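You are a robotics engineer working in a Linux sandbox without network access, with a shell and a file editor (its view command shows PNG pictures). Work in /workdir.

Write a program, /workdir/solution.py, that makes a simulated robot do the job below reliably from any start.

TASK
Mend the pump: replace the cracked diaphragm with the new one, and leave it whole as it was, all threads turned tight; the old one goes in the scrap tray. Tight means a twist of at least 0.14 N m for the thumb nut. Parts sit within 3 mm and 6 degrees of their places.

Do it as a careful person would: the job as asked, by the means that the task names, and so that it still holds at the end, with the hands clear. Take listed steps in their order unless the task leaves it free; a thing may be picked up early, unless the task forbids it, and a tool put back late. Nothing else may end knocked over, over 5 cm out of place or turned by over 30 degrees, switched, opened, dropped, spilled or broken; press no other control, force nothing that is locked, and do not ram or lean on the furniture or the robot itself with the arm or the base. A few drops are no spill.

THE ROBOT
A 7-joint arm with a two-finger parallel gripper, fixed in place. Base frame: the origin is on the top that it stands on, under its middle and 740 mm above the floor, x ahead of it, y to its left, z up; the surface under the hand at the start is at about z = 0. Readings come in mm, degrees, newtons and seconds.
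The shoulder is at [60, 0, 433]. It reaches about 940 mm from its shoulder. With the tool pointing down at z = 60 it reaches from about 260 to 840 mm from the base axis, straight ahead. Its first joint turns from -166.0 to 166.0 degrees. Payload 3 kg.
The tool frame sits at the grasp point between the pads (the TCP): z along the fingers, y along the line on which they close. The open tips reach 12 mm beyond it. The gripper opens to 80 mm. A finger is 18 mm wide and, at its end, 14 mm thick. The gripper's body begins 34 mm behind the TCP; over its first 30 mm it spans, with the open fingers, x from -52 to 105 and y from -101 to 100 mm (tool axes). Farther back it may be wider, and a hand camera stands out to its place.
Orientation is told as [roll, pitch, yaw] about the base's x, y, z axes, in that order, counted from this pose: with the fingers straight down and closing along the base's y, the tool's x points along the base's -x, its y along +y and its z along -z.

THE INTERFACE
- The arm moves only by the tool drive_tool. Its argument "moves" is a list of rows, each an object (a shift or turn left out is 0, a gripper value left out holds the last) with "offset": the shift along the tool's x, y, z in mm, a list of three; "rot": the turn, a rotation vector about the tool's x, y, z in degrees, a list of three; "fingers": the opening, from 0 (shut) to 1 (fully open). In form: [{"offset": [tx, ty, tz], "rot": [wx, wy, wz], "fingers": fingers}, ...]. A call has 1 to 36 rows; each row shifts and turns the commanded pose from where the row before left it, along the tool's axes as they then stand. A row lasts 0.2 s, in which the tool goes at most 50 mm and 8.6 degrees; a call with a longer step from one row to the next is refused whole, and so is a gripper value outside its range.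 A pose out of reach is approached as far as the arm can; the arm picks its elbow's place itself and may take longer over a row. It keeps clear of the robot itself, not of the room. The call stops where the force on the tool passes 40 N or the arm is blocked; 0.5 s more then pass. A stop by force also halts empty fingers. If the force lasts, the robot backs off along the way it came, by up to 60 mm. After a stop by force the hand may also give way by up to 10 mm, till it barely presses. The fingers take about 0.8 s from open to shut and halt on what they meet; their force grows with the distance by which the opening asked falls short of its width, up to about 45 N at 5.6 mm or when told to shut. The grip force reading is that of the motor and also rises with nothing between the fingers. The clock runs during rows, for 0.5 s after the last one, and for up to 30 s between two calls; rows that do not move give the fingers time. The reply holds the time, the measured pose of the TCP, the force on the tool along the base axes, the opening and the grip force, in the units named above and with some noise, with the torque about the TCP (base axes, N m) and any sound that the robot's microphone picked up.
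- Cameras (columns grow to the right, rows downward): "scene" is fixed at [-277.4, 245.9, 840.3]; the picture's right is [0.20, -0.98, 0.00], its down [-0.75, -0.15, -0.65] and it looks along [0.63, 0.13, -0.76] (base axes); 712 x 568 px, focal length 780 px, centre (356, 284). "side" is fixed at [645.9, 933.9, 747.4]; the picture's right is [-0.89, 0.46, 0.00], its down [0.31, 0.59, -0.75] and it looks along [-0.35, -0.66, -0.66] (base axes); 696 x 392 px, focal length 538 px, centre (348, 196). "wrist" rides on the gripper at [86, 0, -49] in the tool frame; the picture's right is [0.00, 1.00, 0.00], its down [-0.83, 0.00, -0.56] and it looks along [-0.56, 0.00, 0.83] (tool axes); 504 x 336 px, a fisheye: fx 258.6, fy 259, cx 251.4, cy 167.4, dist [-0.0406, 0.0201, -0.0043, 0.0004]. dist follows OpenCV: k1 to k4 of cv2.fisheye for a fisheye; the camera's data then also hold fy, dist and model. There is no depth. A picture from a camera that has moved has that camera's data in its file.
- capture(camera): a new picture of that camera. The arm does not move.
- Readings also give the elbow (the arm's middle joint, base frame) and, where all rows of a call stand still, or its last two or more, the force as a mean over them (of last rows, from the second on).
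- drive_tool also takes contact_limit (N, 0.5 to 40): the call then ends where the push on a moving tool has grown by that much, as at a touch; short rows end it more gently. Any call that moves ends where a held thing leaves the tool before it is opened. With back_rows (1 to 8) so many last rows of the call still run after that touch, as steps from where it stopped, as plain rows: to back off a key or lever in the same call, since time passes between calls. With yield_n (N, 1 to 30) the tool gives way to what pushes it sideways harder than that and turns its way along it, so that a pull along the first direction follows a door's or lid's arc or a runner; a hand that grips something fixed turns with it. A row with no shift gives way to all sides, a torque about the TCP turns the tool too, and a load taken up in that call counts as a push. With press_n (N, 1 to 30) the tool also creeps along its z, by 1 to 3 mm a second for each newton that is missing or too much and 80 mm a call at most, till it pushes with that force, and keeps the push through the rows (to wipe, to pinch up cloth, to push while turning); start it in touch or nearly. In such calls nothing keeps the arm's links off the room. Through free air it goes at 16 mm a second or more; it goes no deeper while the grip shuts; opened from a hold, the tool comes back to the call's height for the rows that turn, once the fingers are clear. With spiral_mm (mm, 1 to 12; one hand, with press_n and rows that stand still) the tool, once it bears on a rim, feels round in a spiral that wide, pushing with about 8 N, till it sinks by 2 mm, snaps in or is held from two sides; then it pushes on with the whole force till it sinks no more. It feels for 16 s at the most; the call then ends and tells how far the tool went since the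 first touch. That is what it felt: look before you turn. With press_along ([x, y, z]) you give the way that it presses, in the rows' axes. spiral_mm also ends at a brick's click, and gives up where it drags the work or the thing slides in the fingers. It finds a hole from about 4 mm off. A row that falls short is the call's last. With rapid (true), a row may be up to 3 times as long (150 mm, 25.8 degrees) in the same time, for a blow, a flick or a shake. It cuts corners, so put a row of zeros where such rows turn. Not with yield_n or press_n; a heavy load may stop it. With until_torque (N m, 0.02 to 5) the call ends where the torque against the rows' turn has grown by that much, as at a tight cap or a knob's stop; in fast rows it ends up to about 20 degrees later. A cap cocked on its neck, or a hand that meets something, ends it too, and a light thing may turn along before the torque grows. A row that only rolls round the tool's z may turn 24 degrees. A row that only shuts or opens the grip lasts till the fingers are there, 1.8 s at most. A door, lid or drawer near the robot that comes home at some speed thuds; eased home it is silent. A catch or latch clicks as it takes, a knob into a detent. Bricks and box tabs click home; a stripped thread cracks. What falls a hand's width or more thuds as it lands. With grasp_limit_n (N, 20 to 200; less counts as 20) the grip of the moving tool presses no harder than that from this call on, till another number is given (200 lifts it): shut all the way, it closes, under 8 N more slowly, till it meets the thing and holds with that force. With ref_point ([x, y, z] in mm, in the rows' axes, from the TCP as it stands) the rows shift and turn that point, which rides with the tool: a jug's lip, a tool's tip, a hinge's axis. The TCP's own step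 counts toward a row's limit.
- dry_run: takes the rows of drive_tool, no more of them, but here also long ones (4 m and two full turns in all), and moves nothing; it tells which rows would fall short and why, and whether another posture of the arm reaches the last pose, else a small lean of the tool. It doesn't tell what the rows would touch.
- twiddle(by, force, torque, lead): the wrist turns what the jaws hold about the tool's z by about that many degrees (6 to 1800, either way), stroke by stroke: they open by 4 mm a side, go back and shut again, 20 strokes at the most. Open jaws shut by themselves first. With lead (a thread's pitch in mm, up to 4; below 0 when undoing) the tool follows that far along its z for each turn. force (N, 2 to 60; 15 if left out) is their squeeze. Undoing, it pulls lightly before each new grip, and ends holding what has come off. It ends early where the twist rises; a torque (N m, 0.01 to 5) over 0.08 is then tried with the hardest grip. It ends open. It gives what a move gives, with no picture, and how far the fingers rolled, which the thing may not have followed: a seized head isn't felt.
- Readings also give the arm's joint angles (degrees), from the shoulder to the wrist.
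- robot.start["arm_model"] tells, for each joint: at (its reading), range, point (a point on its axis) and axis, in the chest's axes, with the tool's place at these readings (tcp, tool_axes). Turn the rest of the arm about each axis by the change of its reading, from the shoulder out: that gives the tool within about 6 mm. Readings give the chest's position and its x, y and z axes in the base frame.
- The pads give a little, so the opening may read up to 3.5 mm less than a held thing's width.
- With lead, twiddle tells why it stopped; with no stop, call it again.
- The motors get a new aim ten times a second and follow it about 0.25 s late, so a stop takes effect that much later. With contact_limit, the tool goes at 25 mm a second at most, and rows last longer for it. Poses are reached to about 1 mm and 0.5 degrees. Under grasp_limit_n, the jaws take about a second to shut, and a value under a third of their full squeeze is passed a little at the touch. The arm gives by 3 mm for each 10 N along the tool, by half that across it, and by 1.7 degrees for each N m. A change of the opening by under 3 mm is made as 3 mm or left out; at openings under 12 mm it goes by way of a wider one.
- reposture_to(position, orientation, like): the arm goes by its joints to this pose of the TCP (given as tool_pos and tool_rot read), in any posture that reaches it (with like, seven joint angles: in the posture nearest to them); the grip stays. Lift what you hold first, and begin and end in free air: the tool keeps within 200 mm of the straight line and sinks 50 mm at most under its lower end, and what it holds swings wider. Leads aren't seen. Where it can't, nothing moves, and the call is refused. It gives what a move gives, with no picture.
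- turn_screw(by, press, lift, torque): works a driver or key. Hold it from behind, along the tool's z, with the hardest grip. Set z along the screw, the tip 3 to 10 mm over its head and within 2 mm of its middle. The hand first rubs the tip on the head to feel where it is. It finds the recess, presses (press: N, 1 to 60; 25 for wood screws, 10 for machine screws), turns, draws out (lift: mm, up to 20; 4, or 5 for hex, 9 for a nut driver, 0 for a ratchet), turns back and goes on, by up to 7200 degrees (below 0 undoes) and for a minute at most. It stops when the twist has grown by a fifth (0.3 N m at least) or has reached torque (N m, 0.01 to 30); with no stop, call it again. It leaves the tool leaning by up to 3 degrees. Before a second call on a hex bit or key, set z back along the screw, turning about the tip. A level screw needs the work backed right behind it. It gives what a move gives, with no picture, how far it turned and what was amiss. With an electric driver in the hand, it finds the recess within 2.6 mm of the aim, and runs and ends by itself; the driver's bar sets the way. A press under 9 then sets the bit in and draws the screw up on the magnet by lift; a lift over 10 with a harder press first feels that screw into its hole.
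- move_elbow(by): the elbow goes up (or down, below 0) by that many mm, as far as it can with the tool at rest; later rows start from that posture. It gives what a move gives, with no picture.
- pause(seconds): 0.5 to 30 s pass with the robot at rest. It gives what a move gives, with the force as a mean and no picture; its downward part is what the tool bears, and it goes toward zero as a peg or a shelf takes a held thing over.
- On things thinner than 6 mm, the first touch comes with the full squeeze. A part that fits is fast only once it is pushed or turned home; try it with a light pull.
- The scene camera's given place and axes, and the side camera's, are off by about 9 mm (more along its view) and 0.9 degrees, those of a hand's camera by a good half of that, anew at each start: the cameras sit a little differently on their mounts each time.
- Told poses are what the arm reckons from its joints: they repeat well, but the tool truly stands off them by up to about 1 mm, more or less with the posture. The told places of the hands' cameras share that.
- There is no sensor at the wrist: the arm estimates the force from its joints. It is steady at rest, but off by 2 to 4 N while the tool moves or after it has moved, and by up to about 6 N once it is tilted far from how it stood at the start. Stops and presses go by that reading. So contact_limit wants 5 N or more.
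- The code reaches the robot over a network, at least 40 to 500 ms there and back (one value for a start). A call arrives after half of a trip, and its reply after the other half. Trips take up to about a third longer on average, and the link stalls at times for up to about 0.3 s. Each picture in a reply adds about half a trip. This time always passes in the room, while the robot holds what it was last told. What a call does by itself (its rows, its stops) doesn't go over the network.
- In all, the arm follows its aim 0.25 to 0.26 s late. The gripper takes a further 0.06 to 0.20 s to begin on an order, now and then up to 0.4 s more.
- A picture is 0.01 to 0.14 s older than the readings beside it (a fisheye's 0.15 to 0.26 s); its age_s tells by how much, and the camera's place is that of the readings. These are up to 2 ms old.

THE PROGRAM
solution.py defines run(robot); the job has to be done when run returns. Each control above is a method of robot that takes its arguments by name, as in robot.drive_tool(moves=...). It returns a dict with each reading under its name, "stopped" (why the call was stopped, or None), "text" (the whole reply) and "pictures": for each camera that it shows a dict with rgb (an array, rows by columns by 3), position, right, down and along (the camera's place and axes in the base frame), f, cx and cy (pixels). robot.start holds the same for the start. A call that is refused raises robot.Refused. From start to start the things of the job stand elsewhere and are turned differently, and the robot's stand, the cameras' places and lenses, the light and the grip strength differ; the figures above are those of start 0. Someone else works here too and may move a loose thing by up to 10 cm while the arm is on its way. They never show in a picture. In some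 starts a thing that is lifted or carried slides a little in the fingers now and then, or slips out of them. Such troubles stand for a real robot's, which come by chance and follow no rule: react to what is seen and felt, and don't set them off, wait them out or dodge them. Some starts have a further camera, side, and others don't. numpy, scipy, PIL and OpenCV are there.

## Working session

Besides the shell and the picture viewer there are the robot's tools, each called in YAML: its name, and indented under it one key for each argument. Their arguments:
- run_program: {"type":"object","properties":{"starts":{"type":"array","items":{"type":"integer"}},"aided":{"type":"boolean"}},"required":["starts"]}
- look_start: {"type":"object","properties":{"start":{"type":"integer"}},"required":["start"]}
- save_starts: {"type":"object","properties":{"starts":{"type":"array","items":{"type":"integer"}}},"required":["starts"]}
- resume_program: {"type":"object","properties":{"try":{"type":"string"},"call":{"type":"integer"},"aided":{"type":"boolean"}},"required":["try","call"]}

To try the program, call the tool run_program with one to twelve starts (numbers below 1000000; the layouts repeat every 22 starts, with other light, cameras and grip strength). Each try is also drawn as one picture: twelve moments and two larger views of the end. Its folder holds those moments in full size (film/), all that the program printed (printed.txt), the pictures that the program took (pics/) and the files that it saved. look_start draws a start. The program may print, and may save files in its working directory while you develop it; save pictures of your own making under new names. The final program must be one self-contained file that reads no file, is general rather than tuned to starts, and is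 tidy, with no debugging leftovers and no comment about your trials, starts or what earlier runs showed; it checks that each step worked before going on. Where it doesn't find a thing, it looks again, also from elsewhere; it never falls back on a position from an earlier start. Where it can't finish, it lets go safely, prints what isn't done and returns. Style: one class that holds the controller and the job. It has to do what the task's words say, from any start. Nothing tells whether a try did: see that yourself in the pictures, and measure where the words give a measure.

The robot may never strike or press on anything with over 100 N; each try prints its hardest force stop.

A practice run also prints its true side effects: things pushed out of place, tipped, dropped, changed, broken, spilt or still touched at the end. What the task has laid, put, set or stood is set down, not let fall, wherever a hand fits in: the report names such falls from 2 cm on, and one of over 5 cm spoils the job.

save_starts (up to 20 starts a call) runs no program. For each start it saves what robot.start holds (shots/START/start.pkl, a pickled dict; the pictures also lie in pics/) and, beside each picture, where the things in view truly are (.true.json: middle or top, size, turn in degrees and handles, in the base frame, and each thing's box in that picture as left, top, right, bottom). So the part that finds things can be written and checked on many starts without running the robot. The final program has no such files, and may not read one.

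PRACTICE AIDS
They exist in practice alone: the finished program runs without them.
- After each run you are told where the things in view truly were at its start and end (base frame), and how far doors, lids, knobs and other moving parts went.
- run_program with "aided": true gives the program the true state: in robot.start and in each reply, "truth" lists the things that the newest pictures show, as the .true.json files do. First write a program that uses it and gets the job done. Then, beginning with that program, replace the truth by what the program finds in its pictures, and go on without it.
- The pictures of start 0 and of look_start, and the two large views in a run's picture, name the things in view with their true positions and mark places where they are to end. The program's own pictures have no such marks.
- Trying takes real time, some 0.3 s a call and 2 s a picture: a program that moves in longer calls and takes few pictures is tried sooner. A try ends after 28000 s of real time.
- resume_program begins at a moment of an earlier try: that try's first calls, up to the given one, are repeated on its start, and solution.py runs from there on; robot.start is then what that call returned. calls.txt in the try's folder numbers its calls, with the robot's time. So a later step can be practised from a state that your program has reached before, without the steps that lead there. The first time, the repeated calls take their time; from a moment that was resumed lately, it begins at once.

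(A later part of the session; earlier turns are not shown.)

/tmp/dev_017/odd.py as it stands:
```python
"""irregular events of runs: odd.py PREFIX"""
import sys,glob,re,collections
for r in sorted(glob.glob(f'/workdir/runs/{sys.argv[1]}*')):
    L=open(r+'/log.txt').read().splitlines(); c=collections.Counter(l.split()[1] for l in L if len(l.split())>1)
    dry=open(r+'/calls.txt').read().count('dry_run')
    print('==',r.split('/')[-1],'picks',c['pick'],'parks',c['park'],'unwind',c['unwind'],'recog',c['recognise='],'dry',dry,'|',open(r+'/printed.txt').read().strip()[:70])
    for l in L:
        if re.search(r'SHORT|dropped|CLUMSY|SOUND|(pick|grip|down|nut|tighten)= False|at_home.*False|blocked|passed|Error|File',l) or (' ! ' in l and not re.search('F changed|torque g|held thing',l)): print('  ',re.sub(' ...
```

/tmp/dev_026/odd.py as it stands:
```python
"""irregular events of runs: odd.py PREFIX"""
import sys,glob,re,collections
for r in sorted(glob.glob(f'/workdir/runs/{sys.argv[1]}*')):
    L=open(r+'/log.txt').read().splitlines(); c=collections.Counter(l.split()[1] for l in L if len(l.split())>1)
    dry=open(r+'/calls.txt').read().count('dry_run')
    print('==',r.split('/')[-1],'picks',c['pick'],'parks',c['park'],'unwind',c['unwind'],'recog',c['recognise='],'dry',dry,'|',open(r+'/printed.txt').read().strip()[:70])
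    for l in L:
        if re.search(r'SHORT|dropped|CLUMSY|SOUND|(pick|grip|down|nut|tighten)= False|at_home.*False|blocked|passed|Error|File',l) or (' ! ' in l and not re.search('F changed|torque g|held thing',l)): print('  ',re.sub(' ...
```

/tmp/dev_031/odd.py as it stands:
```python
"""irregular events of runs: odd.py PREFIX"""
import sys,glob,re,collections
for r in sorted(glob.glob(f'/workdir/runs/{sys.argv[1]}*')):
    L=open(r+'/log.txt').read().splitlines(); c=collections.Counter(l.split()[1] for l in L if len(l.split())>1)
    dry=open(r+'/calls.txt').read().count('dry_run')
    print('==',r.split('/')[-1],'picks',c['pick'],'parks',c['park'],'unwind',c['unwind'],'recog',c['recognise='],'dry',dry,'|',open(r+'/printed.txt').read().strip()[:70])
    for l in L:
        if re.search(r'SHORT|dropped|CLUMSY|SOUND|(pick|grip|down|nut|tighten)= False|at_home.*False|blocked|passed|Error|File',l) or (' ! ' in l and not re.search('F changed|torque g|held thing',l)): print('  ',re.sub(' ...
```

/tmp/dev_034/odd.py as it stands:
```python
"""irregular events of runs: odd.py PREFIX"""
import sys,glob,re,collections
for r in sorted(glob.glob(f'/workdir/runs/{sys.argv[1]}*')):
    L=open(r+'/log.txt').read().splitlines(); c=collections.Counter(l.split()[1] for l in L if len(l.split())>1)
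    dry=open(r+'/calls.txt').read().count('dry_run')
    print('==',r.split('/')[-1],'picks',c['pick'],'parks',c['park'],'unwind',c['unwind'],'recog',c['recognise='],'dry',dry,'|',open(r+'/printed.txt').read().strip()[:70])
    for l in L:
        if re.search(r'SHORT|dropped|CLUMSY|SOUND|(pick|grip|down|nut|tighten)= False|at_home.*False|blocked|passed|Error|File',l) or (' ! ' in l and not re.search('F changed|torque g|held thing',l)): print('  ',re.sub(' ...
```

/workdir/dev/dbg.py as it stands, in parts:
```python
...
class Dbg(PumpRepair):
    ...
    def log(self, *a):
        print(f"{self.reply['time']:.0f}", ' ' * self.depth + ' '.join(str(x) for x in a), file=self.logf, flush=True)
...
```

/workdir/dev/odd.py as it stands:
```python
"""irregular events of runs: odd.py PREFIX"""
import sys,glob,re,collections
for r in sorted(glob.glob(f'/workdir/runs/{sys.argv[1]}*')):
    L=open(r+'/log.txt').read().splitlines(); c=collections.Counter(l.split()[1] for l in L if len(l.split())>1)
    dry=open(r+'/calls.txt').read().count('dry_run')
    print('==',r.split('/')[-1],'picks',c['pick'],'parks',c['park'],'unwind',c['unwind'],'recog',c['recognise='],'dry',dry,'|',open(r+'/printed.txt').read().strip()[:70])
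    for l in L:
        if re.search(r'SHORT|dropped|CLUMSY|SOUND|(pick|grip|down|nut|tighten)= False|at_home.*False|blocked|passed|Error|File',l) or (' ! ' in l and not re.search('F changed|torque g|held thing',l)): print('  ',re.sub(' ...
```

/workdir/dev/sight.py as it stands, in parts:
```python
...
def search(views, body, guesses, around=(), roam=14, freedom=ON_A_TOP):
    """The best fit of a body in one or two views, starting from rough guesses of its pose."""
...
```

run_program:
  starts: [110,111,112,114,117,118,120,123,126,128,130]
  aided: true

```text
start 110: the program ran to its end; ended at 909 s after 525 calls; force stops 0; side effects: none; picture: runs/037_start110/film.png
truly, at the start (base frame, mm): new diaphragm middle [294.0, 318.0, 6.0], turned -97.0 degrees; valve plate middle [406.0, 371.0, 100.0], turned -135.0 degrees; pump head middle [406.0, 371.0, 121.0], turned -135.0 degrees; thumb nut middle [428.0, 350.0, 131.0], turned -135.0 degrees; thumb nut middle [410.0, 417.0, 131.0], turned -135.0 degrees; thumb nut middle [361.0, 368.0, 131.0], turned -135.0 degrees; cracked diaphragm middle [406.0, 371.0, 86.0], turned -135.0 degrees; scrap top [223.0, 131.0, 4.0], turned -132.0 degrees; scrap tray middle [223.0, 131.0, 14.0], turned -132.0 degrees
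truly, at the end (base frame, mm): new diaphragm middle [403.0, 388.0, 86.0], turned -15.0 degrees; valve plate middle [407.0, 371.0, 100.0], turned -135.0 degrees; pump head middle [407.0, 371.0, 120.0], turned -135.0 degrees; thumb nut middle [428.0, 350.0, 130.0], turned 13.0 degrees; thumb nut middle [410.0, 417.0, 130.0], turned -168.0 degrees; thumb nut middle [361.0, 368.0, 130.0], turned -137.0 degrees; cracked diaphragm middle [237.0, 145.0, 10.0], turned 145.0 degrees; scrap top [223.0, 131.0, 4.0], turned -132.0 degrees; leaflet middle [609.0, 254.0, 133.0], turned -137.0 degrees; scrap tray middle [223.0, 131.0, 14.0], turned -132.0 degrees
The pump is mended.

start 111: the program ran to its end; ended at 1067 s after 501 calls; force stops 1, the hardest at 40 N; side effects: none; picture: runs/037_start111/film.png
truly, at the start (base frame, mm): new diaphragm middle [337.0, 339.0, 6.0], turned 178.0 degrees; valve plate middle [230.0, 406.0, 100.0], turned 45.0 degrees; seal ring middle [237.0, 400.0, 107.0], turned 45.0 degrees; pump head middle [230.0, 406.0, 121.0], turned 45.0 degrees; thumb nut middle [209.0, 428.0, 131.0], turned 45.0 degrees; thumb nut middle [226.0, 361.0, 131.0], turned 45.0 degrees; thumb nut middle [275.0, 410.0, 131.0], turned 45.0 degrees; cracked diaphragm middle [230.0, 406.0, 86.0], turned 45.0 degrees; scrap top [414.0, 647.0, 4.0], turned 48.0 degrees; leaflet middle [89.0, 525.0, 133.0], turned 44.0 degrees
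truly, at the end (base frame, mm): new diaphragm middle [234.0, 390.0, 86.0], turned 165.0 degrees; valve plate middle [231.0, 406.0, 100.0], turned 45.0 degrees; seal ring middle [238.0, 399.0, 106.0], turned 45.0 degrees; pump head middle [230.0, 406.0, 120.0], turned 45.0 degrees; thumb nut middle [208.0, 428.0, 130.0], turned -130.0 degrees; thumb nut middle [226.0, 361.0, 130.0], turned 50.0 degrees; thumb nut middle [275.0, 410.0, 130.0], turned 71.0 degrees; cracked diaphragm middle [404.0, 650.0, 10.0], turned 76.0 degrees; scrap top [414.0, 647.0, 4.0], turned 48.0 degrees; leaflet middle [89.0, 525.0, 133.0], turned 44.0 degrees; scrap tray middle [414.0, 647.0, 14.0], turned 48.0 degrees
The pump is mended.

start 112: the program ran to its end; ended at 1114 s after 591 calls; force stops 0; side effects: none; picture: runs/037_start112/film.png
truly, at the start (base frame, mm): new diaphragm middle [699.0, 495.0, 6.0], turned 20.0 degrees; valve plate middle [477.0, 301.0, 100.0], turned -135.0 degrees; pump head middle [477.0, 301.0, 121.0], turned -135.0 degrees; thumb nut middle [499.0, 279.0, 131.0], turned -135.0 degrees; thumb nut middle [481.0, 346.0, 131.0], turned -135.0 degrees; thumb nut middle [432.0, 297.0, 131.0], turned -135.0 degrees; cracked diaphragm middle [477.0, 301.0, 86.0], turned -135.0 degrees; scrap top [293.0, 60.0, 4.0], turned -132.0 degrees; leaflet middle [625.0, 107.0, 133.0], turned -133.0 degrees; scrap tray middle [293.0, 60.0, 14.0], turned -132.0 degrees
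truly, at the end (base frame, mm): new diaphragm middle [462.0, 305.0, 86.0], turned 105.0 degrees; valve plate middle [478.0, 301.0, 100.0], turned -135.0 degrees; seal ring middle [471.0, 307.0, 106.0], turned -135.0 degrees; pump head middle [477.0, 301.0, 120.0], turned -134.0 degrees; thumb nut middle [499.0, 279.0, 130.0], turned -23.0 degrees; thumb nut middle [481.0, 346.0, 130.0], turned -142.0 degrees; thumb nut middle [432.0, 297.0, 130.0], turned -11.0 degrees; cracked diaphragm middle [315.0, 66.0, 10.0], turned 151.0 degrees; scrap top [293.0, 60.0, 4.0], turned -132.0 degrees; leaflet middle [626.0, 107.0, 133.0], turned -133.0 degrees; scrap tray middle [293.0, 60.0, 14.0], turned -132.0 degrees
The pump is mended.

start 114: the program ran to its end; ended at 902 s after 505 calls; force stops 0; side effects: none; picture: runs/037_start114/film.png
truly, at the start (base frame, mm): new diaphragm middle [271.0, 24.0, 6.0], turned 52.0 degrees; valve plate middle [301.0, 265.0, 100.0], turned 45.0 degrees; pump head middle [301.0, 265.0, 121.0], turned 45.0 degrees; thumb nut middle [279.0, 286.0, 131.0], turned 45.0 degrees; thumb nut middle [297.0, 220.0, 131.0], turned 45.0 degrees; thumb nut middle [346.0, 269.0, 131.0], turned 45.0 degrees; cracked diaphragm middle [301.0, 265.0, 86.0], turned 45.0 degrees; scrap top [484.0, 506.0, 4.0], turned 48.0 degrees; leaflet middle [175.0, 505.0, 133.0], turned 55.0 degrees
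truly, at the end (base frame, mm): new diaphragm middle [300.0, 265.0, 86.0], turned 45.0 degrees; valve plate middle [301.0, 266.0, 100.0], turned 45.0 degrees; pump head middle [300.0, 265.0, 120.0], turned 45.0 degrees; thumb nut middle [279.0, 286.0, 130.0], turned -167.0 degrees; thumb nut middle [297.0, 220.0, 130.0], turned 4.0 degrees; thumb nut middle [346.0, 269.0, 130.0], turned 34.0 degrees; cracked diaphragm middle [477.0, 510.0, 10.0], turned 65.0 degrees; scrap top [484.0, 506.0, 4.0], turned 48.0 degrees; leaflet middle [175.0, 505.0, 133.0], turned 55.0 degrees; scrap tray middle [484.0, 506.0, 14.0], turned 48.0 degrees
The pump is mended.

start 117: the program ran to its end; ended at 908 s after 513 calls; force stops 1, the hardest at 40 N; side effects: none; picture: runs/037_start117/film.png
truly, at the start (base frame, mm): new diaphragm middle [496.0, 461.0, 6.0], turned 140.0 degrees; valve plate middle [406.0, 371.0, 100.0], turned -135.0 degrees; seal ring middle [400.0, 378.0, 107.0], turned -135.0 degrees; pump head middle [406.0, 371.0, 121.0], turned -135.0 degrees; thumb nut middle [428.0, 350.0, 131.0], turned -135.0 degrees; thumb nut middle [410.0, 417.0, 131.0], turned -135.0 degrees; thumb nut middle [361.0, 368.0, 131.0], turned -135.0 degrees; cracked diaphragm middle [406.0, 371.0, 86.0], turned -135.0 degrees; scrap top [223.0, 131.0, 4.0], turned -132.0 degrees; scrap tray middle [223.0, 131.0, 14.0], turned -132.0 degrees
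truly, at the end (base frame, mm): new diaphragm middle [390.0, 377.0, 86.0], turned 105.0 degrees; valve plate middle [406.0, 372.0, 100.0], turned -135.0 degrees; seal ring middle [399.0, 379.0, 106.0], turned -136.0 degrees; pump head middle [406.0, 372.0, 120.0], turned -135.0 degrees; thumb nut middle [428.0, 350.0, 130.0], turned -6.0 degrees; thumb nut middle [410.0, 417.0, 130.0], turned -137.0 degrees; thumb nut middle [361.0, 368.0, 130.0], turned -112.0 degrees; cracked diaphragm middle [246.0, 137.0, 10.0], turned 158.0 degrees; scrap top [223.0, 131.0, 4.0], turned -132.0 degrees; leaflet middle [646.0, 217.0, 133.0], turned -118.0 degrees; scrap tray middle [223.0, 131.0, 14.0], turned -132.0 degrees
The pump is mended.

start 118: the program ran to its end; ended at 2393 s after 1521 calls; force stops 3, the hardest at 40 N; side effects: none; picture: runs/037_start118/film.png
truly, at the start (base frame, mm): new diaphragm middle [394.0, 364.0, 6.0], turned 79.0 degrees; valve plate middle [336.0, 442.0, 100.0], turned -135.0 degrees; seal ring middle [329.0, 449.0, 107.0], turned -135.0 degrees; pump head middle [336.0, 442.0, 121.0], turned -135.0 degrees; thumb nut middle [357.0, 421.0, 131.0], turned -135.0 degrees; thumb nut middle [339.0, 488.0, 131.0], turned -135.0 degrees; thumb nut middle [290.0, 439.0, 131.0], turned -135.0 degrees; cracked diaphragm middle [336.0, 442.0, 86.0], turned -135.0 degrees; scrap top [152.0, 201.0, 4.0], turned -132.0 degrees; scrap tray middle [152.0, 201.0, 14.0], turned -132.0 degrees; leaflet middle [563.0, 216.0, 133.0], turned -133.0 degrees
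truly, at the end (base frame, mm): new diaphragm middle [320.0, 447.0, 86.0], turned 105.0 degrees; valve plate middle [336.0, 442.0, 100.0], turned -135.0 degrees; seal ring middle [329.0, 449.0, 106.0], turned -135.0 degrees; pump head middle [335.0, 442.0, 120.0], turned -135.0 degrees; thumb nut middle [357.0, 421.0, 130.0], turned 23.0 degrees; thumb nut middle [339.0, 488.0, 130.0], turned -79.0 degrees; thumb nut middle [290.0, 439.0, 130.0], turned -118.0 degrees; cracked diaphragm middle [155.0, 215.0, 10.0], turned 156.0 degrees; scrap top [152.0, 201.0, 4.0], turned -132.0 degrees; leaflet middle [563.0, 216.0, 133.0], turned -133.0 degrees; scrap tray middle [152.0, 201.0, 14.0], turned -132.0 degrees
The pump is mended.

start 120: the program ran to its end; ended at 927 s after 497 calls; force stops 1, the hardest at 40 N; side effects: none; picture: runs/037_start120/film.png
truly, at the start (base frame, mm): new diaphragm middle [603.0, 481.0, 6.0], turned -31.0 degrees; valve plate middle [477.0, 301.0, 100.0], turned -135.0 degrees; pump head middle [477.0, 301.0, 121.0], turned -135.0 degrees; thumb nut middle [499.0, 279.0, 131.0], turned -135.0 degrees; thumb nut middle [481.0, 346.0, 131.0], turned -135.0 degrees; thumb nut middle [432.0, 297.0, 131.0], turned -135.0 degrees; cracked diaphragm middle [477.0, 301.0, 86.0], turned -135.0 degrees; scrap top [293.0, 60.0, 4.0], turned -132.0 degrees
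truly, at the end (base frame, mm): new diaphragm middle [474.0, 317.0, 86.0], turned -15.0 degrees; valve plate middle [478.0, 301.0, 100.0], turned -135.0 degrees; seal ring middle [471.0, 308.0, 106.0], turned -135.0 degrees; pump head middle [477.0, 300.0, 120.0], turned -135.0 degrees; thumb nut middle [499.0, 279.0, 130.0], turned 9.0 degrees; thumb nut middle [481.0, 346.0, 130.0], turned -136.0 degrees; thumb nut middle [432.0, 297.0, 130.0], turned -133.0 degrees; cracked diaphragm middle [294.0, 50.0, 10.0], turned 179.0 degrees; scrap top [293.0, 60.0, 4.0], turned -132.0 degrees; leaflet middle [558.0, 59.0, 133.0], turned -137.0 degrees; scrap tray middle [293.0, 60.0, 14.0], turned -132.0 degrees
The pump is mended.

start 123: the program ran to its end; ended at 900 s after 483 calls; force stops 0; side effects: none; picture: runs/037_start123/film.png
truly, at the start (base frame, mm): new diaphragm middle [269.0, 242.0, 6.0], turned -87.0 degrees; valve plate middle [336.0, 371.0, 100.0], turned 45.0 degrees; pump head middle [336.0, 371.0, 121.0], turned 45.0 degrees; thumb nut middle [315.0, 393.0, 131.0], turned 45.0 degrees; thumb nut middle [333.0, 326.0, 131.0], turned 45.0 degrees; thumb nut middle [382.0, 375.0, 131.0], turned 45.0 degrees; cracked diaphragm middle [336.0, 371.0, 86.0], turned 45.0 degrees; scrap top [520.0, 612.0, 4.0], turned 48.0 degrees
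truly, at the end (base frame, mm): new diaphragm middle [353.0, 367.0, 86.0], turned -75.0 degrees; valve plate middle [336.0, 371.0, 100.0], turned 44.0 degrees; pump head middle [337.0, 371.0, 120.0], turned 45.0 degrees; thumb nut middle [315.0, 393.0, 130.0], turned -161.0 degrees; thumb nut middle [333.0, 326.0, 130.0], turned 13.0 degrees; thumb nut middle [382.0, 375.0, 130.0], turned 33.0 degrees; cracked diaphragm middle [505.0, 608.0, 10.0], turned 68.0 degrees; scrap top [520.0, 612.0, 4.0], turned 48.0 degrees; leaflet middle [203.0, 684.0, 133.0], turned 42.0 degrees; scrap tray middle [520.0, 612.0, 14.0], turned 48.0 degrees
The pump is mended.

start 126: the program ran to its end; ended at 900 s after 499 calls; force stops 0; side effects: none; picture: runs/037_start126/film.png
truly, at the start (base frame, mm): new diaphragm middle [295.0, -125.0, 6.0], turned 108.0 degrees; valve plate middle [450.0, -75.0, 100.0], turned 0.0 degrees; seal ring middle [450.0, -85.0, 107.0], turned 0.0 degrees; pump head middle [450.0, -75.0, 121.0], turned 0.0 degrees; thumb nut middle [450.0, -45.0, 131.0], turned 0.0 degrees; thumb nut middle [415.0, -105.0, 131.0], turned 0.0 degrees; thumb nut middle [485.0, -105.0, 131.0], turned 0.0 degrees; cracked diaphragm middle [450.0, -75.0, 86.0], turned 0.0 degrees; scrap top [750.0, -35.0, 4.0], turned 3.0 degrees; leaflet middle [458.0, 230.0, 133.0], turned -2.0 degrees
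truly, at the end (base frame, mm): new diaphragm middle [441.0, -89.0, 86.0], turned 120.0 degrees; valve plate middle [450.0, -75.0, 100.0], turned 0.0 degrees; seal ring middle [450.0, -85.0, 106.0], turned 0.0 degrees; pump head middle [449.0, -76.0, 120.0], turned 0.0 degrees; thumb nut middle [450.0, -45.0, 130.0], turned 146.0 degrees; thumb nut middle [415.0, -105.0, 130.0], turned 0.0 degrees; thumb nut middle [485.0, -105.0, 130.0], turned -15.0 degrees; cracked diaphragm middle [748.0, -25.0, 10.0], turned 12.0 degrees; scrap top [750.0, -35.0, 4.0], turned 3.0 degrees; leaflet middle [458.0, 230.0, 133.0], turned -2.0 degrees; scrap tray middle [750.0, -35.0, 14.0], turned 3.0 degrees
The pump is mended.

start 128: the program ran to its end; ended at 463 s after 300 calls; force stops 0; side effects: none; picture: runs/037_start128/film.png
truly, at the start (base frame, mm): new diaphragm middle [362.0, 259.0, 6.0], turned 116.0 degrees; valve plate middle [230.0, 336.0, 100.0], turned 45.0 degrees; pump head middle [230.0, 336.0, 121.0], turned 45.0 degrees; thumb nut middle [209.0, 357.0, 131.0], turned 45.0 degrees; thumb nut middle [226.0, 290.0, 131.0], turned 45.0 degrees; thumb nut middle [275.0, 339.0, 131.0], turned 45.0 degrees; cracked diaphragm middle [230.0, 336.0, 86.0], turned 45.0 degrees; scrap top [414.0, 576.0, 4.0], turned 48.0 degrees; leaflet middle [62.0, 575.0, 133.0], turned 54.0 degrees
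truly, at the end (base frame, mm): new diaphragm middle [234.0, 319.0, 86.0], turned 165.0 degrees; valve plate middle [-100.0, 274.0, 8.0], turned -134.0 degrees; seal ring middle [-107.0, 280.0, 15.0], turned -134.0 degrees; pump head middle [481.0, 444.0, 12.0], turned 61.0 degrees; thumb nut middle [388.0, 395.0, 13.0], turned 112.0 degrees; thumb nut middle [309.0, 477.0, 13.0], turned 135.0 degrees; thumb nut middle [427.0, 341.0, 13.0], turned 121.0 degrees; cracked diaphragm middle [404.0, 578.0, 10.0], turned 73.0 degrees; scrap top [414.0, 576.0, 4.0], turned 48.0 degrees; oil can middle [-382.0, 212.0, 93.0], turned 62.0 degrees; leaflet middle [62.0, 575.0, 133.0], turned 54.0 degrees
Stopped: the valve plate lies where the hand cannot take it. Not done: fit the new diaphragm, the valve plate and the head; turn the thumb nuts tight.

start 130: the program ran to its end; ended at 1054 s after 485 calls; force stops 0; side effects: none; picture: runs/037_start130/film.png
truly, at the start (base frame, mm): new diaphragm middle [12.0, 347.0, 6.0], turned 13.0 degrees; valve plate middle [75.0, 500.0, 100.0], turned 90.0 degrees; seal ring middle [85.0, 500.0, 107.0], turned 90.0 degrees; pump head middle [75.0, 500.0, 121.0], turned 90.0 degrees; thumb nut middle [45.0, 500.0, 131.0], turned 90.0 degrees; thumb nut middle [105.0, 465.0, 131.0], turned 90.0 degrees; thumb nut middle [105.0, 535.0, 131.0], turned 90.0 degrees; cracked diaphragm middle [75.0, 500.0, 86.0], turned 90.0 degrees; scrap top [35.0, 800.0, 4.0], turned 93.0 degrees; leaflet middle [-222.0, 478.0, 133.0], turned 97.0 degrees
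truly, at the end (base frame, mm): new diaphragm middle [89.0, 508.0, 86.0], turned -30.0 degrees; valve plate middle [75.0, 500.0, 100.0], turned 90.0 degrees; seal ring middle [84.0, 500.0, 106.0], turned 90.0 degrees; pump head middle [75.0, 499.0, 120.0], turned 90.0 degrees; thumb nut middle [45.0, 500.0, 130.0], turned -132.0 degrees; thumb nut middle [105.0, 465.0, 130.0], turned 87.0 degrees; thumb nut middle [105.0, 535.0, 130.0], turned 92.0 degrees; cracked diaphragm middle [25.0, 798.0, 10.0], turned 105.0 degrees; scrap top [31.0, 795.0, 4.0], turned 93.0 degrees; leaflet middle [-222.0, 478.0, 133.0], turned 97.0 degrees; scrap tray middle [31.0, 795.0, 14.0], turned 93.0 degrees
The pump is mended.
```

```bash
cd /workdir; python3 dev/odd.py 037; python3 - <<'E'
import glob,re,numpy as np,ast
for r in sorted(glob.glob('runs/037_*')):
    print(r[-3:])
    for l in open(r+'/log.txt'):
        if 'tighten ' in l: print('   T',l.split()[-1],end=': ')
        m=re.search(r'FIRM (\w+) \((.*?),.*?\) \((.*?),.*?\) (\S+) (\[.*?\]) (\[.*?\])',l)
        if m:
            t,w=np.array(eval(m[5])),np.array(eval(m[6]))
            d=(float(m[2])-float(m[3]))%360
            print(f"{m[1][0]} d{d if d<300 else d-360:.0f} t{np.ptp(t):.2f}/{t.max():.2f} w{np.ptp(w):.1f}",end=' | '); g=m[4]
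        if 'tighten=' in l: print(g)
E
```

```text
== 037_start110 picks 9 parks 5 unwind 1 recog 6 dry 41 | The pump is mended.
== 037_start111 picks 10 parks 5 unwind 2 recog 8 dry 16 | The pump is mended.
   566 SOUND thud
   568 dropped= True 
   568 start_nut= False 
   972 ! [226.4, 360.7, 147.5] 59 w 23.7 q -32 -24 row 3: F passed its limit at 40 N (the readings are from aft
== 037_start112 picks 13 parks 7 unwind 1 recog 10 dry 40 | The pump is mended.
   100 SOUND thud, thud
   101 dropped= True 
   363 SOUND thud
   364 dropped= True 
   604 ! [486.3, 475.7, 25.2] 92 w 23.4 q 8 -30 SHORT
   609 start_nut= False 
   796 SOUND thud
   797 dropped= True 
   797 start_nut= False 
== 037_start114 picks 9 parks 5 unwind 3 recog 7 dry 15 | The pump is mended.
== 037_start117 picks 9 parks 5 unwind 1 recog 6 dry 29 | The pump is mended.
   828 ! [409.9, 417.3, 147.0] 119 w 23.7 q 131 -106 row 2: F passed its limit at 40 N (the readings are from aft
== 037_start118 picks 17 parks 11 unwind 1 recog 15 dry 169 | The pump is mended.
   180 SOUND thud
   182 dropped= True 
   255 SOUND thud
   256 dropped= True 
   677 ! [26.3, 305.2, 64.3] 135 w 36.7 q 39 -83 SHORT
   678 ! [26.1, 305.3, 63.6] 135 w 36.7 q 39 -83 SHORT
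   680 pick= False w23.8
   724 start_nut= False 
   756 start_nut= False 
   1155 ! [338.9, 488.1, 146.8] 128 w 23.8 q 42 -37 row 2: F passed its limit at 40 N (the readings are from aft
   1176 ! [338.2, 488.6, 146.1] 130 w 23.8 q 42 -38 row 2: F passed its limit at 40 N (the readings are from aft
   1190 tighten= False 
   1444 tighten= False 
   1562 SOUND thud
   1563 dropped= True 
   1563 start_nut= False 
   1595 start_nut= False 
   1996 ! [338.1, 488.6, 146.5] 126 w 24.0 q 46 -32 row 2: F passed its limit at 40 N (the readings are from aft
   2093 tighten= False 
== 037_start120 picks 9 parks 5 unwind 0 recog 6 dry 15 | The pump is mended.
   892 ! [431.7, 297.2, 147.2] 86 w 23.8 q -40 -82 row 2: F passed its limit at 40 N (the readings are from aft
== 037_start123 picks 9 parks 5 unwind 1 recog 6 dry 15 | The pump is mended.
== 037_start126 picks 9 parks 5 unwind 0 recog 7 dry 15 | The pump is mended.
== 037_start128 picks 5 parks 5 unwind 3 recog 6 dry 100 | Stopped: the valve plate lies where the hand cannot take it. Not done:
   342 ! [-106.7, 279.7, 190.7] -104 w 65.5 q 84 -82 SHORT
   342 ! [-106.7, 279.7, 190.7] -104 w 65.5 q 84 -82 SHORT
   343 ! [-106.7, 279.7, 190.7] -104 w 65.5 q 84 -82 SHORT
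   425 ! [-89.1, 282.7, 189.3] 167 w 65.5 q 109 -31 SHORT
   426 ! [-88.8, 282.7, 189.3] 167 w 65.5 q 109 -32 SHORT
   437 ! [-78.9, 284.9, 205.9] 162 w 65.5 q -45 -30 SHORT
== 037_start130 picks 9 parks 5 unwind 0 recog 8 dry 15 | The pump is mended.
110
   T 90: F d264 t0.27/0.21 w0.0 | T d209 t0.41/0.34 w0.4 | T d5 t0.46/0.37 w0.4 | 31.5
   T 210: F d263 t0.18/0.27 w0.0 | T d27 t0.42/0.42 w0.4 | T d0 t0.43/0.43 w0.4 | 31.6
   T 330: F d265 t0.18/0.21 w0.1 | T d0 t0.41/0.43 w0.4 | T d0 t0.35/0.37 w0.4 | 32.2
111
   T 90: F d265 t0.44/0.19 w0.0 | T d217 t0.55/0.36 w0.4 | T d10 t0.58/0.29 w0.4 | 38.9
   T 210: T d252 t0.30/0.12 w0.4 | T d5 t0.46/0.25 w0.4 | 38.8
   T 330: F d265 t0.35/0.09 w0.0 | T d15 t0.52/0.36 w0.4 | T d0 t0.62/0.37 w0.4 | 39.2
112
   T 90: F d263 t0.34/0.36 w0.0 | T d209 t0.37/0.41 w0.5 | T d3 t0.42/0.47 w0.5 | 43.7
   T 210: F d264 t0.31/0.42 w0.0 | T d2 t0.69/0.76 w0.5 | T d0 t0.61/0.67 w0.5 | 44.5
   T 330: F d254 t0.24/0.28 w0.2 | T d0 t0.59/0.58 w0.5 | T d0 t0.57/0.64 w0.5 | 43.8
114
   T 90: F d262 t0.27/0.22 w0.0 | F d213 t0.40/0.32 w0.0 | T d6 t0.44/0.31 w0.4 | T d6 t0.55/0.51 w0.4 | 41.0
   T 210: T d254 t0.25/0.24 w0.4 | T d49 t0.40/0.38 w0.4 | 41.1
   T 330: F d265 t0.18/0.11 w0.0 | T d8 t0.38/0.43 w0.4 | T d0 t0.53/0.51 w0.4 | 41.4
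117
   T 90: F d263 t0.38/0.14 w0.0 | T d210 t0.50/0.24 w0.4 | T d19 t0.44/0.22 w0.5 | 33.0
   T 210: F d265 t0.35/0.20 w0.1 | T d6 t0.52/0.28 w0.4 | T d0 t0.46/0.26 w0.4 | 33.0
   T 330: F d265 t0.32/0.10 w0.0 | T d12 t0.54/0.26 w0.4 | T d0 t0.57/0.35 w0.4 | 33.4
118
   T 90: F d261 t0.20/-0.04 w0.0 | F d206 t0.35/0.20 w0.2 | T d4 t0.43/0.18 w0.5 | T d4 t0.35/0.15 w0.5 | 33.6
   T 210: F d264 t0.33/0.08 w0.0 | F d2 t0.59/0.38 w0.2 | F d0 t0.46/0.26 w0.2 | F d0 t0.48/0.25 w0.2 | F d0 t0.33/0.18 w0.2 | F d0 t0.43/0.28 w0.2 | F d0 t0.55/0.31 w0.2 | F d0 t0.42/0.21 w0.2 | F d0 t0.38/0.20 w0.2 | F d0 t0.38/0.21 w0.2 | F d0 t0.48/0.23 w0.2 | F d0 t0.63/0.25 w0.2 | 33.9
   T 330: F d259 t0.27/0.02 w0.0 | F d7 t0.61/0.31 w0.2 | F d0 t0.57/0.29 w0.2 | F d0 t0.57/0.40 w0.2 | F d0 t0.37/0.17 w0.2 | F d0 t0.25/0.11 w0.2 | F d0 t0.68/0.34 w0.2 | F d0 t0.41/0.22 w0.2 | F d0 t0.47/0.23 w0.2 | F d0 t0.63/0.37 w0.2 | F d0 t0.47/0.29 w0.2 | F d0 t0.46/0.26 w0.2 | 33.7
   T 210: F d257 t0.32/0.03 w0.0 | F d0 t0.62/0.31 w0.2 | F d0 t0.45/0.08 w0.2 | F d0 t0.53/0.18 w0.2 | F d0 t0.47/0.19 w0.2 | F d0 t0.51/0.18 w0.2 | F d0 t0.55/0.26 w0.2 | T d0 t0.51/0.20 w0.5 | F d0 t0.67/0.25 w0.2 | F d0 t0.66/0.21 w0.2 | F d0 t0.53/0.21 w0.2 | F d0 t0.39/0.13 w0.2 | 34.1
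   T 330: F d263 t0.26/0.07 w0.0 | T d122 t0.44/0.00 w0.5 | T d5 t0.47/0.08 w0.5 | 33.8
   T 210: F d264 t0.25/-0.11 w0.0 | T d136 t0.54/0.12 w0.5 | T d4 t0.54/0.07 w0.5 | 33.7
120
   T 90: F d263 t0.22/0.12 w0.0 | T d205 t0.25/0.11 w0.4 | T d4 t0.44/0.24 w0.7 | 35.3
   T 210: F d256 t0.17/0.09 w0.3 | T d8 t0.35/0.34 w0.7 | T d0 t0.44/0.30 w0.7 | 35.0
   T 330: F d263 t0.18/0.03 w0.0 | T d0 t0.44/0.32 w0.7 | T d0 t0.39/0.29 w0.7 | 35.4
123
   T 90: T d260 t0.31/-0.03 w0.3 | T d211 t0.69/0.26 w0.3 | 38.5
   T 210: F d264 t0.35/0.05 w0.0 | T d27 t0.50/0.21 w0.6 | T d0 t0.42/0.20 w0.6 | 37.9
   T 330: F d263 t0.24/0.05 w0.0 | T d3 t0.49/0.18 w0.6 | T d0 t0.37/0.13 w0.6 | 37.3
126
   T 90: F d265 t0.29/0.36 w0.0 | T d205 t0.35/0.33 w0.4 | T d4 t0.33/0.39 w0.4 | 37.2
   T 210: F d258 t0.20/0.17 w0.0 | T d7 t0.58/0.55 w0.4 | T d0 t0.43/0.40 w0.4 | 36.8
   T 330: F d264 t0.20/0.20 w0.0 | T d1 t0.38/0.38 w0.4 | T d0 t0.37/0.38 w0.4 | 37.2
128
130
   T 90: F d260 t0.27/0.28 w0.0 | T d214 t0.46/0.46 w0.3 | T d9 t0.47/0.44 w0.7 | 40.8
   T 210: T d250 t0.40/0.34 w0.3 | T d14 t0.44/0.46 w0.3 | 41.2
   T 330: F d259 t0.20/0.27 w0.3 | T d6 t0.51/0.43 w0.3 | T d0 t0.52/0.46 w0.3 | 40.9
```

```bash
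cd /workdir && cat > /tmp/t63.py <<'E'
import glob,re,numpy as np
rows=[]
for r in sorted(glob.glob('runs/037_*')):
    for l in open(r+'/log.txt'):
        m=re.search(r'FIRM (\w+) \((.*?),.*?\) \((.*?),.*?\) (\S+) (\[.*?\]) (\[.*?\])',l)
        if m:
            t,w=np.array(eval(m[5])),np.array(eval(m[6])); d=(float(m[2])-float(m[3]))%360; d=d if d<300 else d-360
            rows.append((d,(np.abs(np.diff(w))>0.05).sum(),np.abs(np.diff(w)).sum(),np.abs(np.diff(t)).mean(),np.sort(np.abs(np.diff(t)))[-2],t.std(),r[-3:],w,t))
R=np.array([x[:6] for x in rows])
for name,k in (('loose',R[:,0]>240),('mid',(R[:,0]>60)&(R[:,0]<=240)),('tight',R[:,0]<=60)):
    print(name,k.sum())
    for j,n in enumerate(['changes','sum|dw|','mean|dt|','2nd dt','sd t']): print('  ',n,np.percentile(R[k,j+1],[0,5,25,50,75,95,100]).round(2))
for x in rows:
    if x[0]>240 and x[1]>0 or x[0]<=60 and x[1]<5: print(x[6],x[0],x[7].tolist())
for x in rows[:9]+rows[9:14]: print(x[6],x[0],x[8].tolist())
E
python3 /tmp/t63.py; sed -n '/bring valve/,$p' runs/037_start128/log.txt | cut -c1-150
```

```text
loose 33
   changes [0. 0. 0. 0. 1. 1. 1.]
   sum|dw| [0.   0.   0.   0.   0.1  0.34 0.4 ]
   mean|dt| [0.04 0.05 0.07 0.1  0.12 0.13 0.15]
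   2nd dt [0.07 0.1  0.12 0.17 0.21 0.27 0.28]
   sd t [0.05 0.05 0.06 0.08 0.1  0.11 0.12]
mid 12
   changes [0.  1.1 2.  3.  4.  4.9 6. ]
   sum|dw| [0.   0.22 0.6  0.85 1.25 1.69 1.8 ]
   mean|dt| [0.1  0.1  0.11 0.13 0.15 0.19 0.2 ]
   2nd dt [0.16 0.16 0.2  0.23 0.25 0.32 0.39]
   sd t [0.08 0.09 0.1  0.12 0.15 0.17 0.19]
tight 79
   changes [ 4.   4.   4.   4.   7.   8.1 10. ]
   sum|dw| [0.8  0.8  0.8  1.6  1.75 2.5  3.1 ]
   mean|dt| [0.1  0.11 0.14 0.17 0.19 0.24 0.25]
   2nd dt [0.15 0.19 0.26 0.29 0.34 0.44 0.54]
   sd t [0.08 0.11 0.13 0.15 0.17 0.19 0.22]
110 265.0 [23.8, 23.8, 23.8, 23.8, 23.8, 23.8, 23.8, 23.7, 23.7, 23.7, 23.7]
111 10.0 [23.7, 23.7, 24.1, 24.1, 23.7, 23.7, 24.1, 24.1, 23.7, 23.7, 23.7]
111 252.0 [24.1, 24.1, 24.1, 24.1, 24.1, 23.7, 23.7, 23.7, 23.7, 23.7, 23.7]
111 15.0 [24.1, 24.1, 24.1, 23.7, 23.7, 24.1, 24.1, 24.1, 23.7, 23.7, 24.1]
111 0.0 [24.1, 24.1, 24.1, 23.7, 23.7, 24.1, 24.1, 24.1, 23.7, 23.7, 24.1]
112 254.0 [23.9, 23.9, 23.9, 23.9, 23.9, 23.9, 23.9, 23.9, 23.9, 23.9, 23.7]
114 6.0 [24.1, 24.1, 23.7, 23.7, 24.1, 24.1, 24.1, 23.7, 23.7, 24.1, 24.1]
114 254.0 [24.1, 24.1, 24.1, 24.1, 24.1, 24.1, 24.1, 24.1, 24.1, 24.1, 23.7]
114 49.0 [23.7, 23.7, 24.1, 24.1, 24.1, 23.7, 23.7, 24.1, 24.1, 24.1, 23.7]
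114 8.0 [23.7, 23.7, 24.1, 24.1, 24.1, 23.7, 23.7, 24.1, 24.1, 24.1, 23.7]
114 0.0 [23.7, 23.7, 24.1, 24.1, 24.1, 23.7, 23.7, 24.1, 24.1, 24.1, 23.7]
117 265.0 [23.7, 23.7, 23.7, 23.7, 23.7, 23.7, 23.7, 23.7, 23.7, 23.7, 23.8]
118 2.0 [24.0, 23.8, 23.8, 24.0, 24.0, 24.0, 23.8, 23.8, 24.0, 24.0, 24.0]
118 0.0 [24.0, 23.8, 23.8, 24.0, 24.0, 24.0, 23.8, 23.8, 24.0, 24.0, 24.0]
118 0.0 [24.0, 23.8, 23.8, 24.0, 24.0, 24.0, 23.8, 23.8, 24.0, 24.0, 24.0]
118 0.0 [24.0, 23.8, 23.8, 24.0, 24.0, 24.0, 23.8, 23.8, 24.0, 24.0, 24.0]
118 0.0 [24.0, 23.8, 23.8, 24.0, 24.0, 24.0, 23.8, 23.8, 24.0, 24.0, 24.0]
118 0.0 [24.0, 23.8, 23.8, 24.0, 24.0, 24.0, 23.8, 23.8, 24.0, 24.0, 24.0]
118 0.0 [24.0, 23.8, 23.8, 24.0, 24.0, 24.0, 23.8, 23.8, 24.0, 24.0, 24.0]
118 0.0 [24.0, 23.8, 23.8, 24.0, 24.0, 24.0, 23.8, 23.8, 24.0, 24.0, 24.0]
118 0.0 [24.0, 23.8, 23.8, 24.0, 24.0, 24.0, 23.8, 23.8, 24.0, 24.0, 24.0]
118 7.0 [24.0, 24.0, 24.0, 23.8, 23.8, 24.0, 24.0, 24.0, 23.8, 23.8, 24.0]
118 0.0 [24.0, 24.0, 24.0, 23.8, 23.8, 24.0, 24.0, 24.0, 23.8, 23.8, 24.0]
118 0.0 [24.0, 24.0, 24.0, 23.8, 23.8, 24.0, 24.0, 24.0, 23.8, 23.8, 24.0]
118 0.0 [24.0, 24.0, 24.0, 23.8, 23.8, 24.0, 24.0, 24.0, 23.8, 23.8, 24.0]
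118 0.0 [24.0, 24.0, 24.0, 23.8, 23.8, 24.0, 24.0, 24.0, 23.8, 23.8, 24.0]
118 0.0 [24.0, 24.0, 24.0, 23.8, 23.8, 24.0, 24.0, 24.0, 23.8, 23.8, 24.0]
118 0.0 [24.0, 24.0, 24.0, 23.8, 23.8, 24.0, 24.0, 24.0, 23.8, 23.8, 24.0]
118 0.0 [24.0, 24.0, 24.0, 23.8, 23.8, 24.0, 24.0, 24.0, 23.8, 23.8, 24.0]
118 0.0 [24.0, 24.0, 24.0, 23.8, 23.8, 24.0, 24.0, 24.0, 23.8, 23.8, 24.0]
118 0.0 [24.0, 24.0, 24.0, 23.8, 23.8, 24.0, 24.0, 24.0, 23.8, 23.8, 24.0]
118 0.0 [24.0, 24.0, 24.0, 23.8, 23.8, 24.0, 24.0, 24.0, 23.8, 23.8, 24.0]
118 0.0 [24.0, 24.0, 23.8, 23.8, 24.0, 24.0, 24.0, 23.8, 23.8, 24.0, 24.0]
118 0.0 [24.0, 24.0, 23.8, 23.8, 24.0, 24.0, 24.0, 23.8, 23.8, 24.0, 24.0]
118 0.0 [24.0, 24.0, 23.8, 23.8, 24.0, 24.0, 24.0, 23.8, 23.8, 24.0, 24.0]
118 0.0 [24.0, 24.0, 23.8, 23.8, 24.0, 24.0, 24.0, 23.8, 23.8, 24.0, 24.0]
118 0.0 [24.0, 24.0, 23.8, 23.8, 24.0, 24.0, 24.0, 23.8, 23.8, 24.0, 24.0]
118 0.0 [24.0, 24.0, 23.8, 23.8, 24.0, 24.0, 24.0, 23.8, 23.8, 24.0, 24.0]
118 0.0 [24.0, 24.0, 23.8, 23.8, 24.0, 24.0, 24.0, 23.8, 23.8, 24.0, 24.0]
118 0.0 [24.0, 24.0, 23.8, 23.8, 24.0, 24.0, 24.0, 23.8, 23.8, 24.0, 24.0]
118 0.0 [24.0, 24.0, 23.8, 23.8, 24.0, 24.0, 24.0, 23.8, 23.8, 24.0, 24.0]
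118 0.0 [24.0, 24.0, 23.8, 23.8, 24.0, 24.0, 24.0, 23.8, 23.8, 24.0, 24.0]
120 256.0 [24.1, 24.1, 24.1, 24.1, 24.1, 24.1, 24.1, 24.1, 24.1, 24.1, 23.8]
123 260.0 [23.8, 23.8, 23.8, 23.8, 23.8, 23.8, 23.8, 23.8, 23.8, 23.5, 23.5]
126 4.0 [24.1, 24.1, 23.7, 23.7, 24.1, 24.1, 23.7, 23.7, 23.7, 24.1, 24.1]
126 7.0 [23.7, 24.1, 24.1, 23.7, 23.7, 23.7, 24.1, 24.1, 23.7, 23.7, 23.7]
126 0.0 [23.7, 24.1, 24.1, 23.7, 23.7, 23.7, 24.1, 24.1, 23.7, 23.7, 23.7]
126 1.0 [24.1, 23.7, 23.7, 23.7, 24.1, 24.1, 23.7, 23.7, 23.7, 24.1, 24.1]
126 0.0 [24.1, 23.7, 23.7, 23.7, 24.1, 24.1, 23.7, 23.7, 23.7, 24.1, 24.1]
130 250.0 [23.9, 23.9, 23.9, 23.9, 23.9, 23.9, 23.9, 23.9, 23.9, 23.6, 23.6]
130 14.0 [23.9, 23.9, 23.6, 23.6, 23.9, 23.9, 23.9, 23.6, 23.6, 23.9, 23.9]
130 259.0 [23.9, 23.9, 23.9, 23.9, 23.9, 23.9, 23.9, 23.9, 23.9, 23.9, 23.6]
130 6.0 [23.9, 23.9, 23.9, 23.6, 23.6, 23.9, 23.9, 23.9, 23.6, 23.6, 23.9]
130 0.0 [23.9, 23.9, 23.9, 23.6, 23.6, 23.9, 23.9, 23.9, 23.6, 23.6, 23.9]
110 264.0 [0.13, 0.02, 0.06, 0.08, 0.06, 0.08, 0.13, 0.06, -0.06, 0.1, 0.21]
110 209.0 [0.11, -0.07, -0.01, 0.15, 0.09, 0.05, 0.34, 0.1, 0.22, 0.03, 0.08]
110 5.0 [0.19, 0.37, 0.02, 0.14, 0.12, 0.14, 0.26, -0.09, -0.07, 0.14, 0.25]
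110 263.0 [0.12, 0.11, 0.21, 0.23, 0.17, 0.15, 0.25, 0.27, 0.18, 0.19, 0.09]
110 27.0 [0.2, 0.12, 0.1, 0.0, 0.14, 0.24, 0.04, 0.0, 0.3, 0.32, 0.42]
110 0.0 [0.29, 0.05, 0.06, 0.12, 0.26, 0.43, 0.05, 0.0, 0.27, 0.32, 0.43]
110 265.0 [0.09, 0.16, 0.1, 0.2, 0.05, 0.05, 0.12, 0.06, 0.1, 0.03, 0.21]
110 0.0 [0.38, 0.16, 0.23, 0.23, 0.32, 0.43, 0.23, 0.02, 0.22, 0.39, 0.38]
110 0.0 [0.25, 0.05, 0.02, 0.19, 0.37, 0.36, 0.11, 0.13, 0.15, 0.23, 0.31]
111 265.0 [0.05, -0.03, -0.04, -0.11, -0.15, -0.25, -0.02, -0.04, -0.11, -0.23, 0.19]
111 217.0 [-0.19, -0.11, -0.01, -0.08, 0.03, -0.09, 0.08, -0.19, 0.11, 0.09, 0.36]
111 10.0 [0.18, -0.29, -0.01, -0.2, 0.29, -0.16, -0.21, -0.06, -0.02, 0.12, -0.06]
111 252.0 [-0.18, -0.02, 0.01, -0.14, -0.04, -0.16, -0.12, -0.17, 0.0, -0.02, 0.12]
111 5.0 [-0.09, 0.01, -0.07, 0.25, 0.12, -0.09, -0.11, 0.16, -0.21, -0.02, -0.11]
308 bring valve  
310  locate= valve #24 (236.5,328.4,92.0 y45.0 t0.0)
310  pick valve #24
310   best_grip= valve (236.5,328.4,106.2 y75.0 t0.0v) 70 
322  park
322   measure_grip= True #26 (-0.1,0.8,13.7 y29.3 t0.6v) w55.7
329   set_down (-107.3,280.2,13.7 y-104.2 t0.6v) 0
331    measure_grip= True #28 (-0.8,0.3,13.0 y29.4 t0.3v) w55.7
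334    ! [-107.5, 280.1, 14.4] -104 w 55.7 q 36 -59 row 7: F changed by 
340  locate= valve #29 (-107.7,279.1,0.0 y-133.6 t0.0)
340 bring cracked  
342  ! [-106.7, 279.7, 190.7] -104 w 65.5 q 84 -82 SHORT
342  ! [-106.7, 279.7, 190.7] -104 w 65.5 q 84 -82 SHORT
342  unwind
343   ! [-106.7, 279.7, 190.7] -104 w 65.5 q 84 -82 SHORT
351  locate= cracked #30 (236.5,327.7,80.0 y44.9 t0.0)
351  pick cracked #30
351   best_grip= cracked (236.5,327.7,94.2 y74.9 t0.0v) 70 
367  scrap
369   locate= scrap #32 (412.7,574.9,0.0 y48.0 t0.0)
369   measure_grip= True #33 (-0.5,-0.2,13.7 y30.0 t0.5v) w55.7
369   set_down (412.7,574.9,18.0 y-256.5 t0.0v) 4
373    measure_grip= True #34 (-0.3,-0.1,13.6 y30.2 t0.3v) w55.7
377    ! [413.3, 575.7, 17.5] 103 w 55.7 q -12 -56 row 7: F changed by 
382  locate= cracked #35 (412.4,574.7,4.0 y73.5 t0.0)
384  locate= scrap #36 (413.0,574.9,0.0 y48.1 t0.0)
384 bring new  
386  locate= new #37 (370.4,262.4,0.0 y-3.6 t0.0)
386  pick new #37
386   best_grip= new (370.4,262.4,14.2 y26.4 t0.0v) 70 
399  thread_on
399   measure_grip= True #39 (0.5,-0.2,13.7 y30.1 t0.2v) w55.7
402   measure_grip= True #40 (0.4,-0.2,13.7 y30.2 t0.3v) w55.7
410   ! [235.9, 328.6, 94.2] 75 w 55.7 q 1 -37 row 11: F changed by
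415  locate= new #41 (235.5,327.5,80.5 y45.0 t0.0)
420  at_home= new (236.0,328.1,80.0 y45.1 t0.0) #42#43 True 0.95(235.5,327.9,80.2 y45.0 t0.8)
420 bring valve  
425  ! [-89.1, 282.7, 189.3] 167 w 65.5 q 109 -31 SHORT
426  ! [-88.8, 282.7, 189.3] 167 w 65.5 q 109 -32 SHORT
426  unwind
437  ! [-78.9, 284.9, 205.9] 162 w 65.5 q -45 -30 SHORT
437  locate= valve #44 (-107.5,278.9,0.0 y-133.9 t0.0)
437  pick valve #44
437   NO 20 (-107.5,278.9,14.2 y76.1 t0.0v) would fall short: row 1, 2, 3, 4, 5, 6, 7 (row 1: the arm would meet the robot's body; short by 1.0 mm and
437   NO 60 (-145.9,267.8,15.1 y-163.9 t0.0v) would fall short: row 1, 2, 3, 4, 5 (row 1: the arm would meet the robot's body; short by 59.0 mm and 29
437   best_grip= valve  
437 withdraw
```

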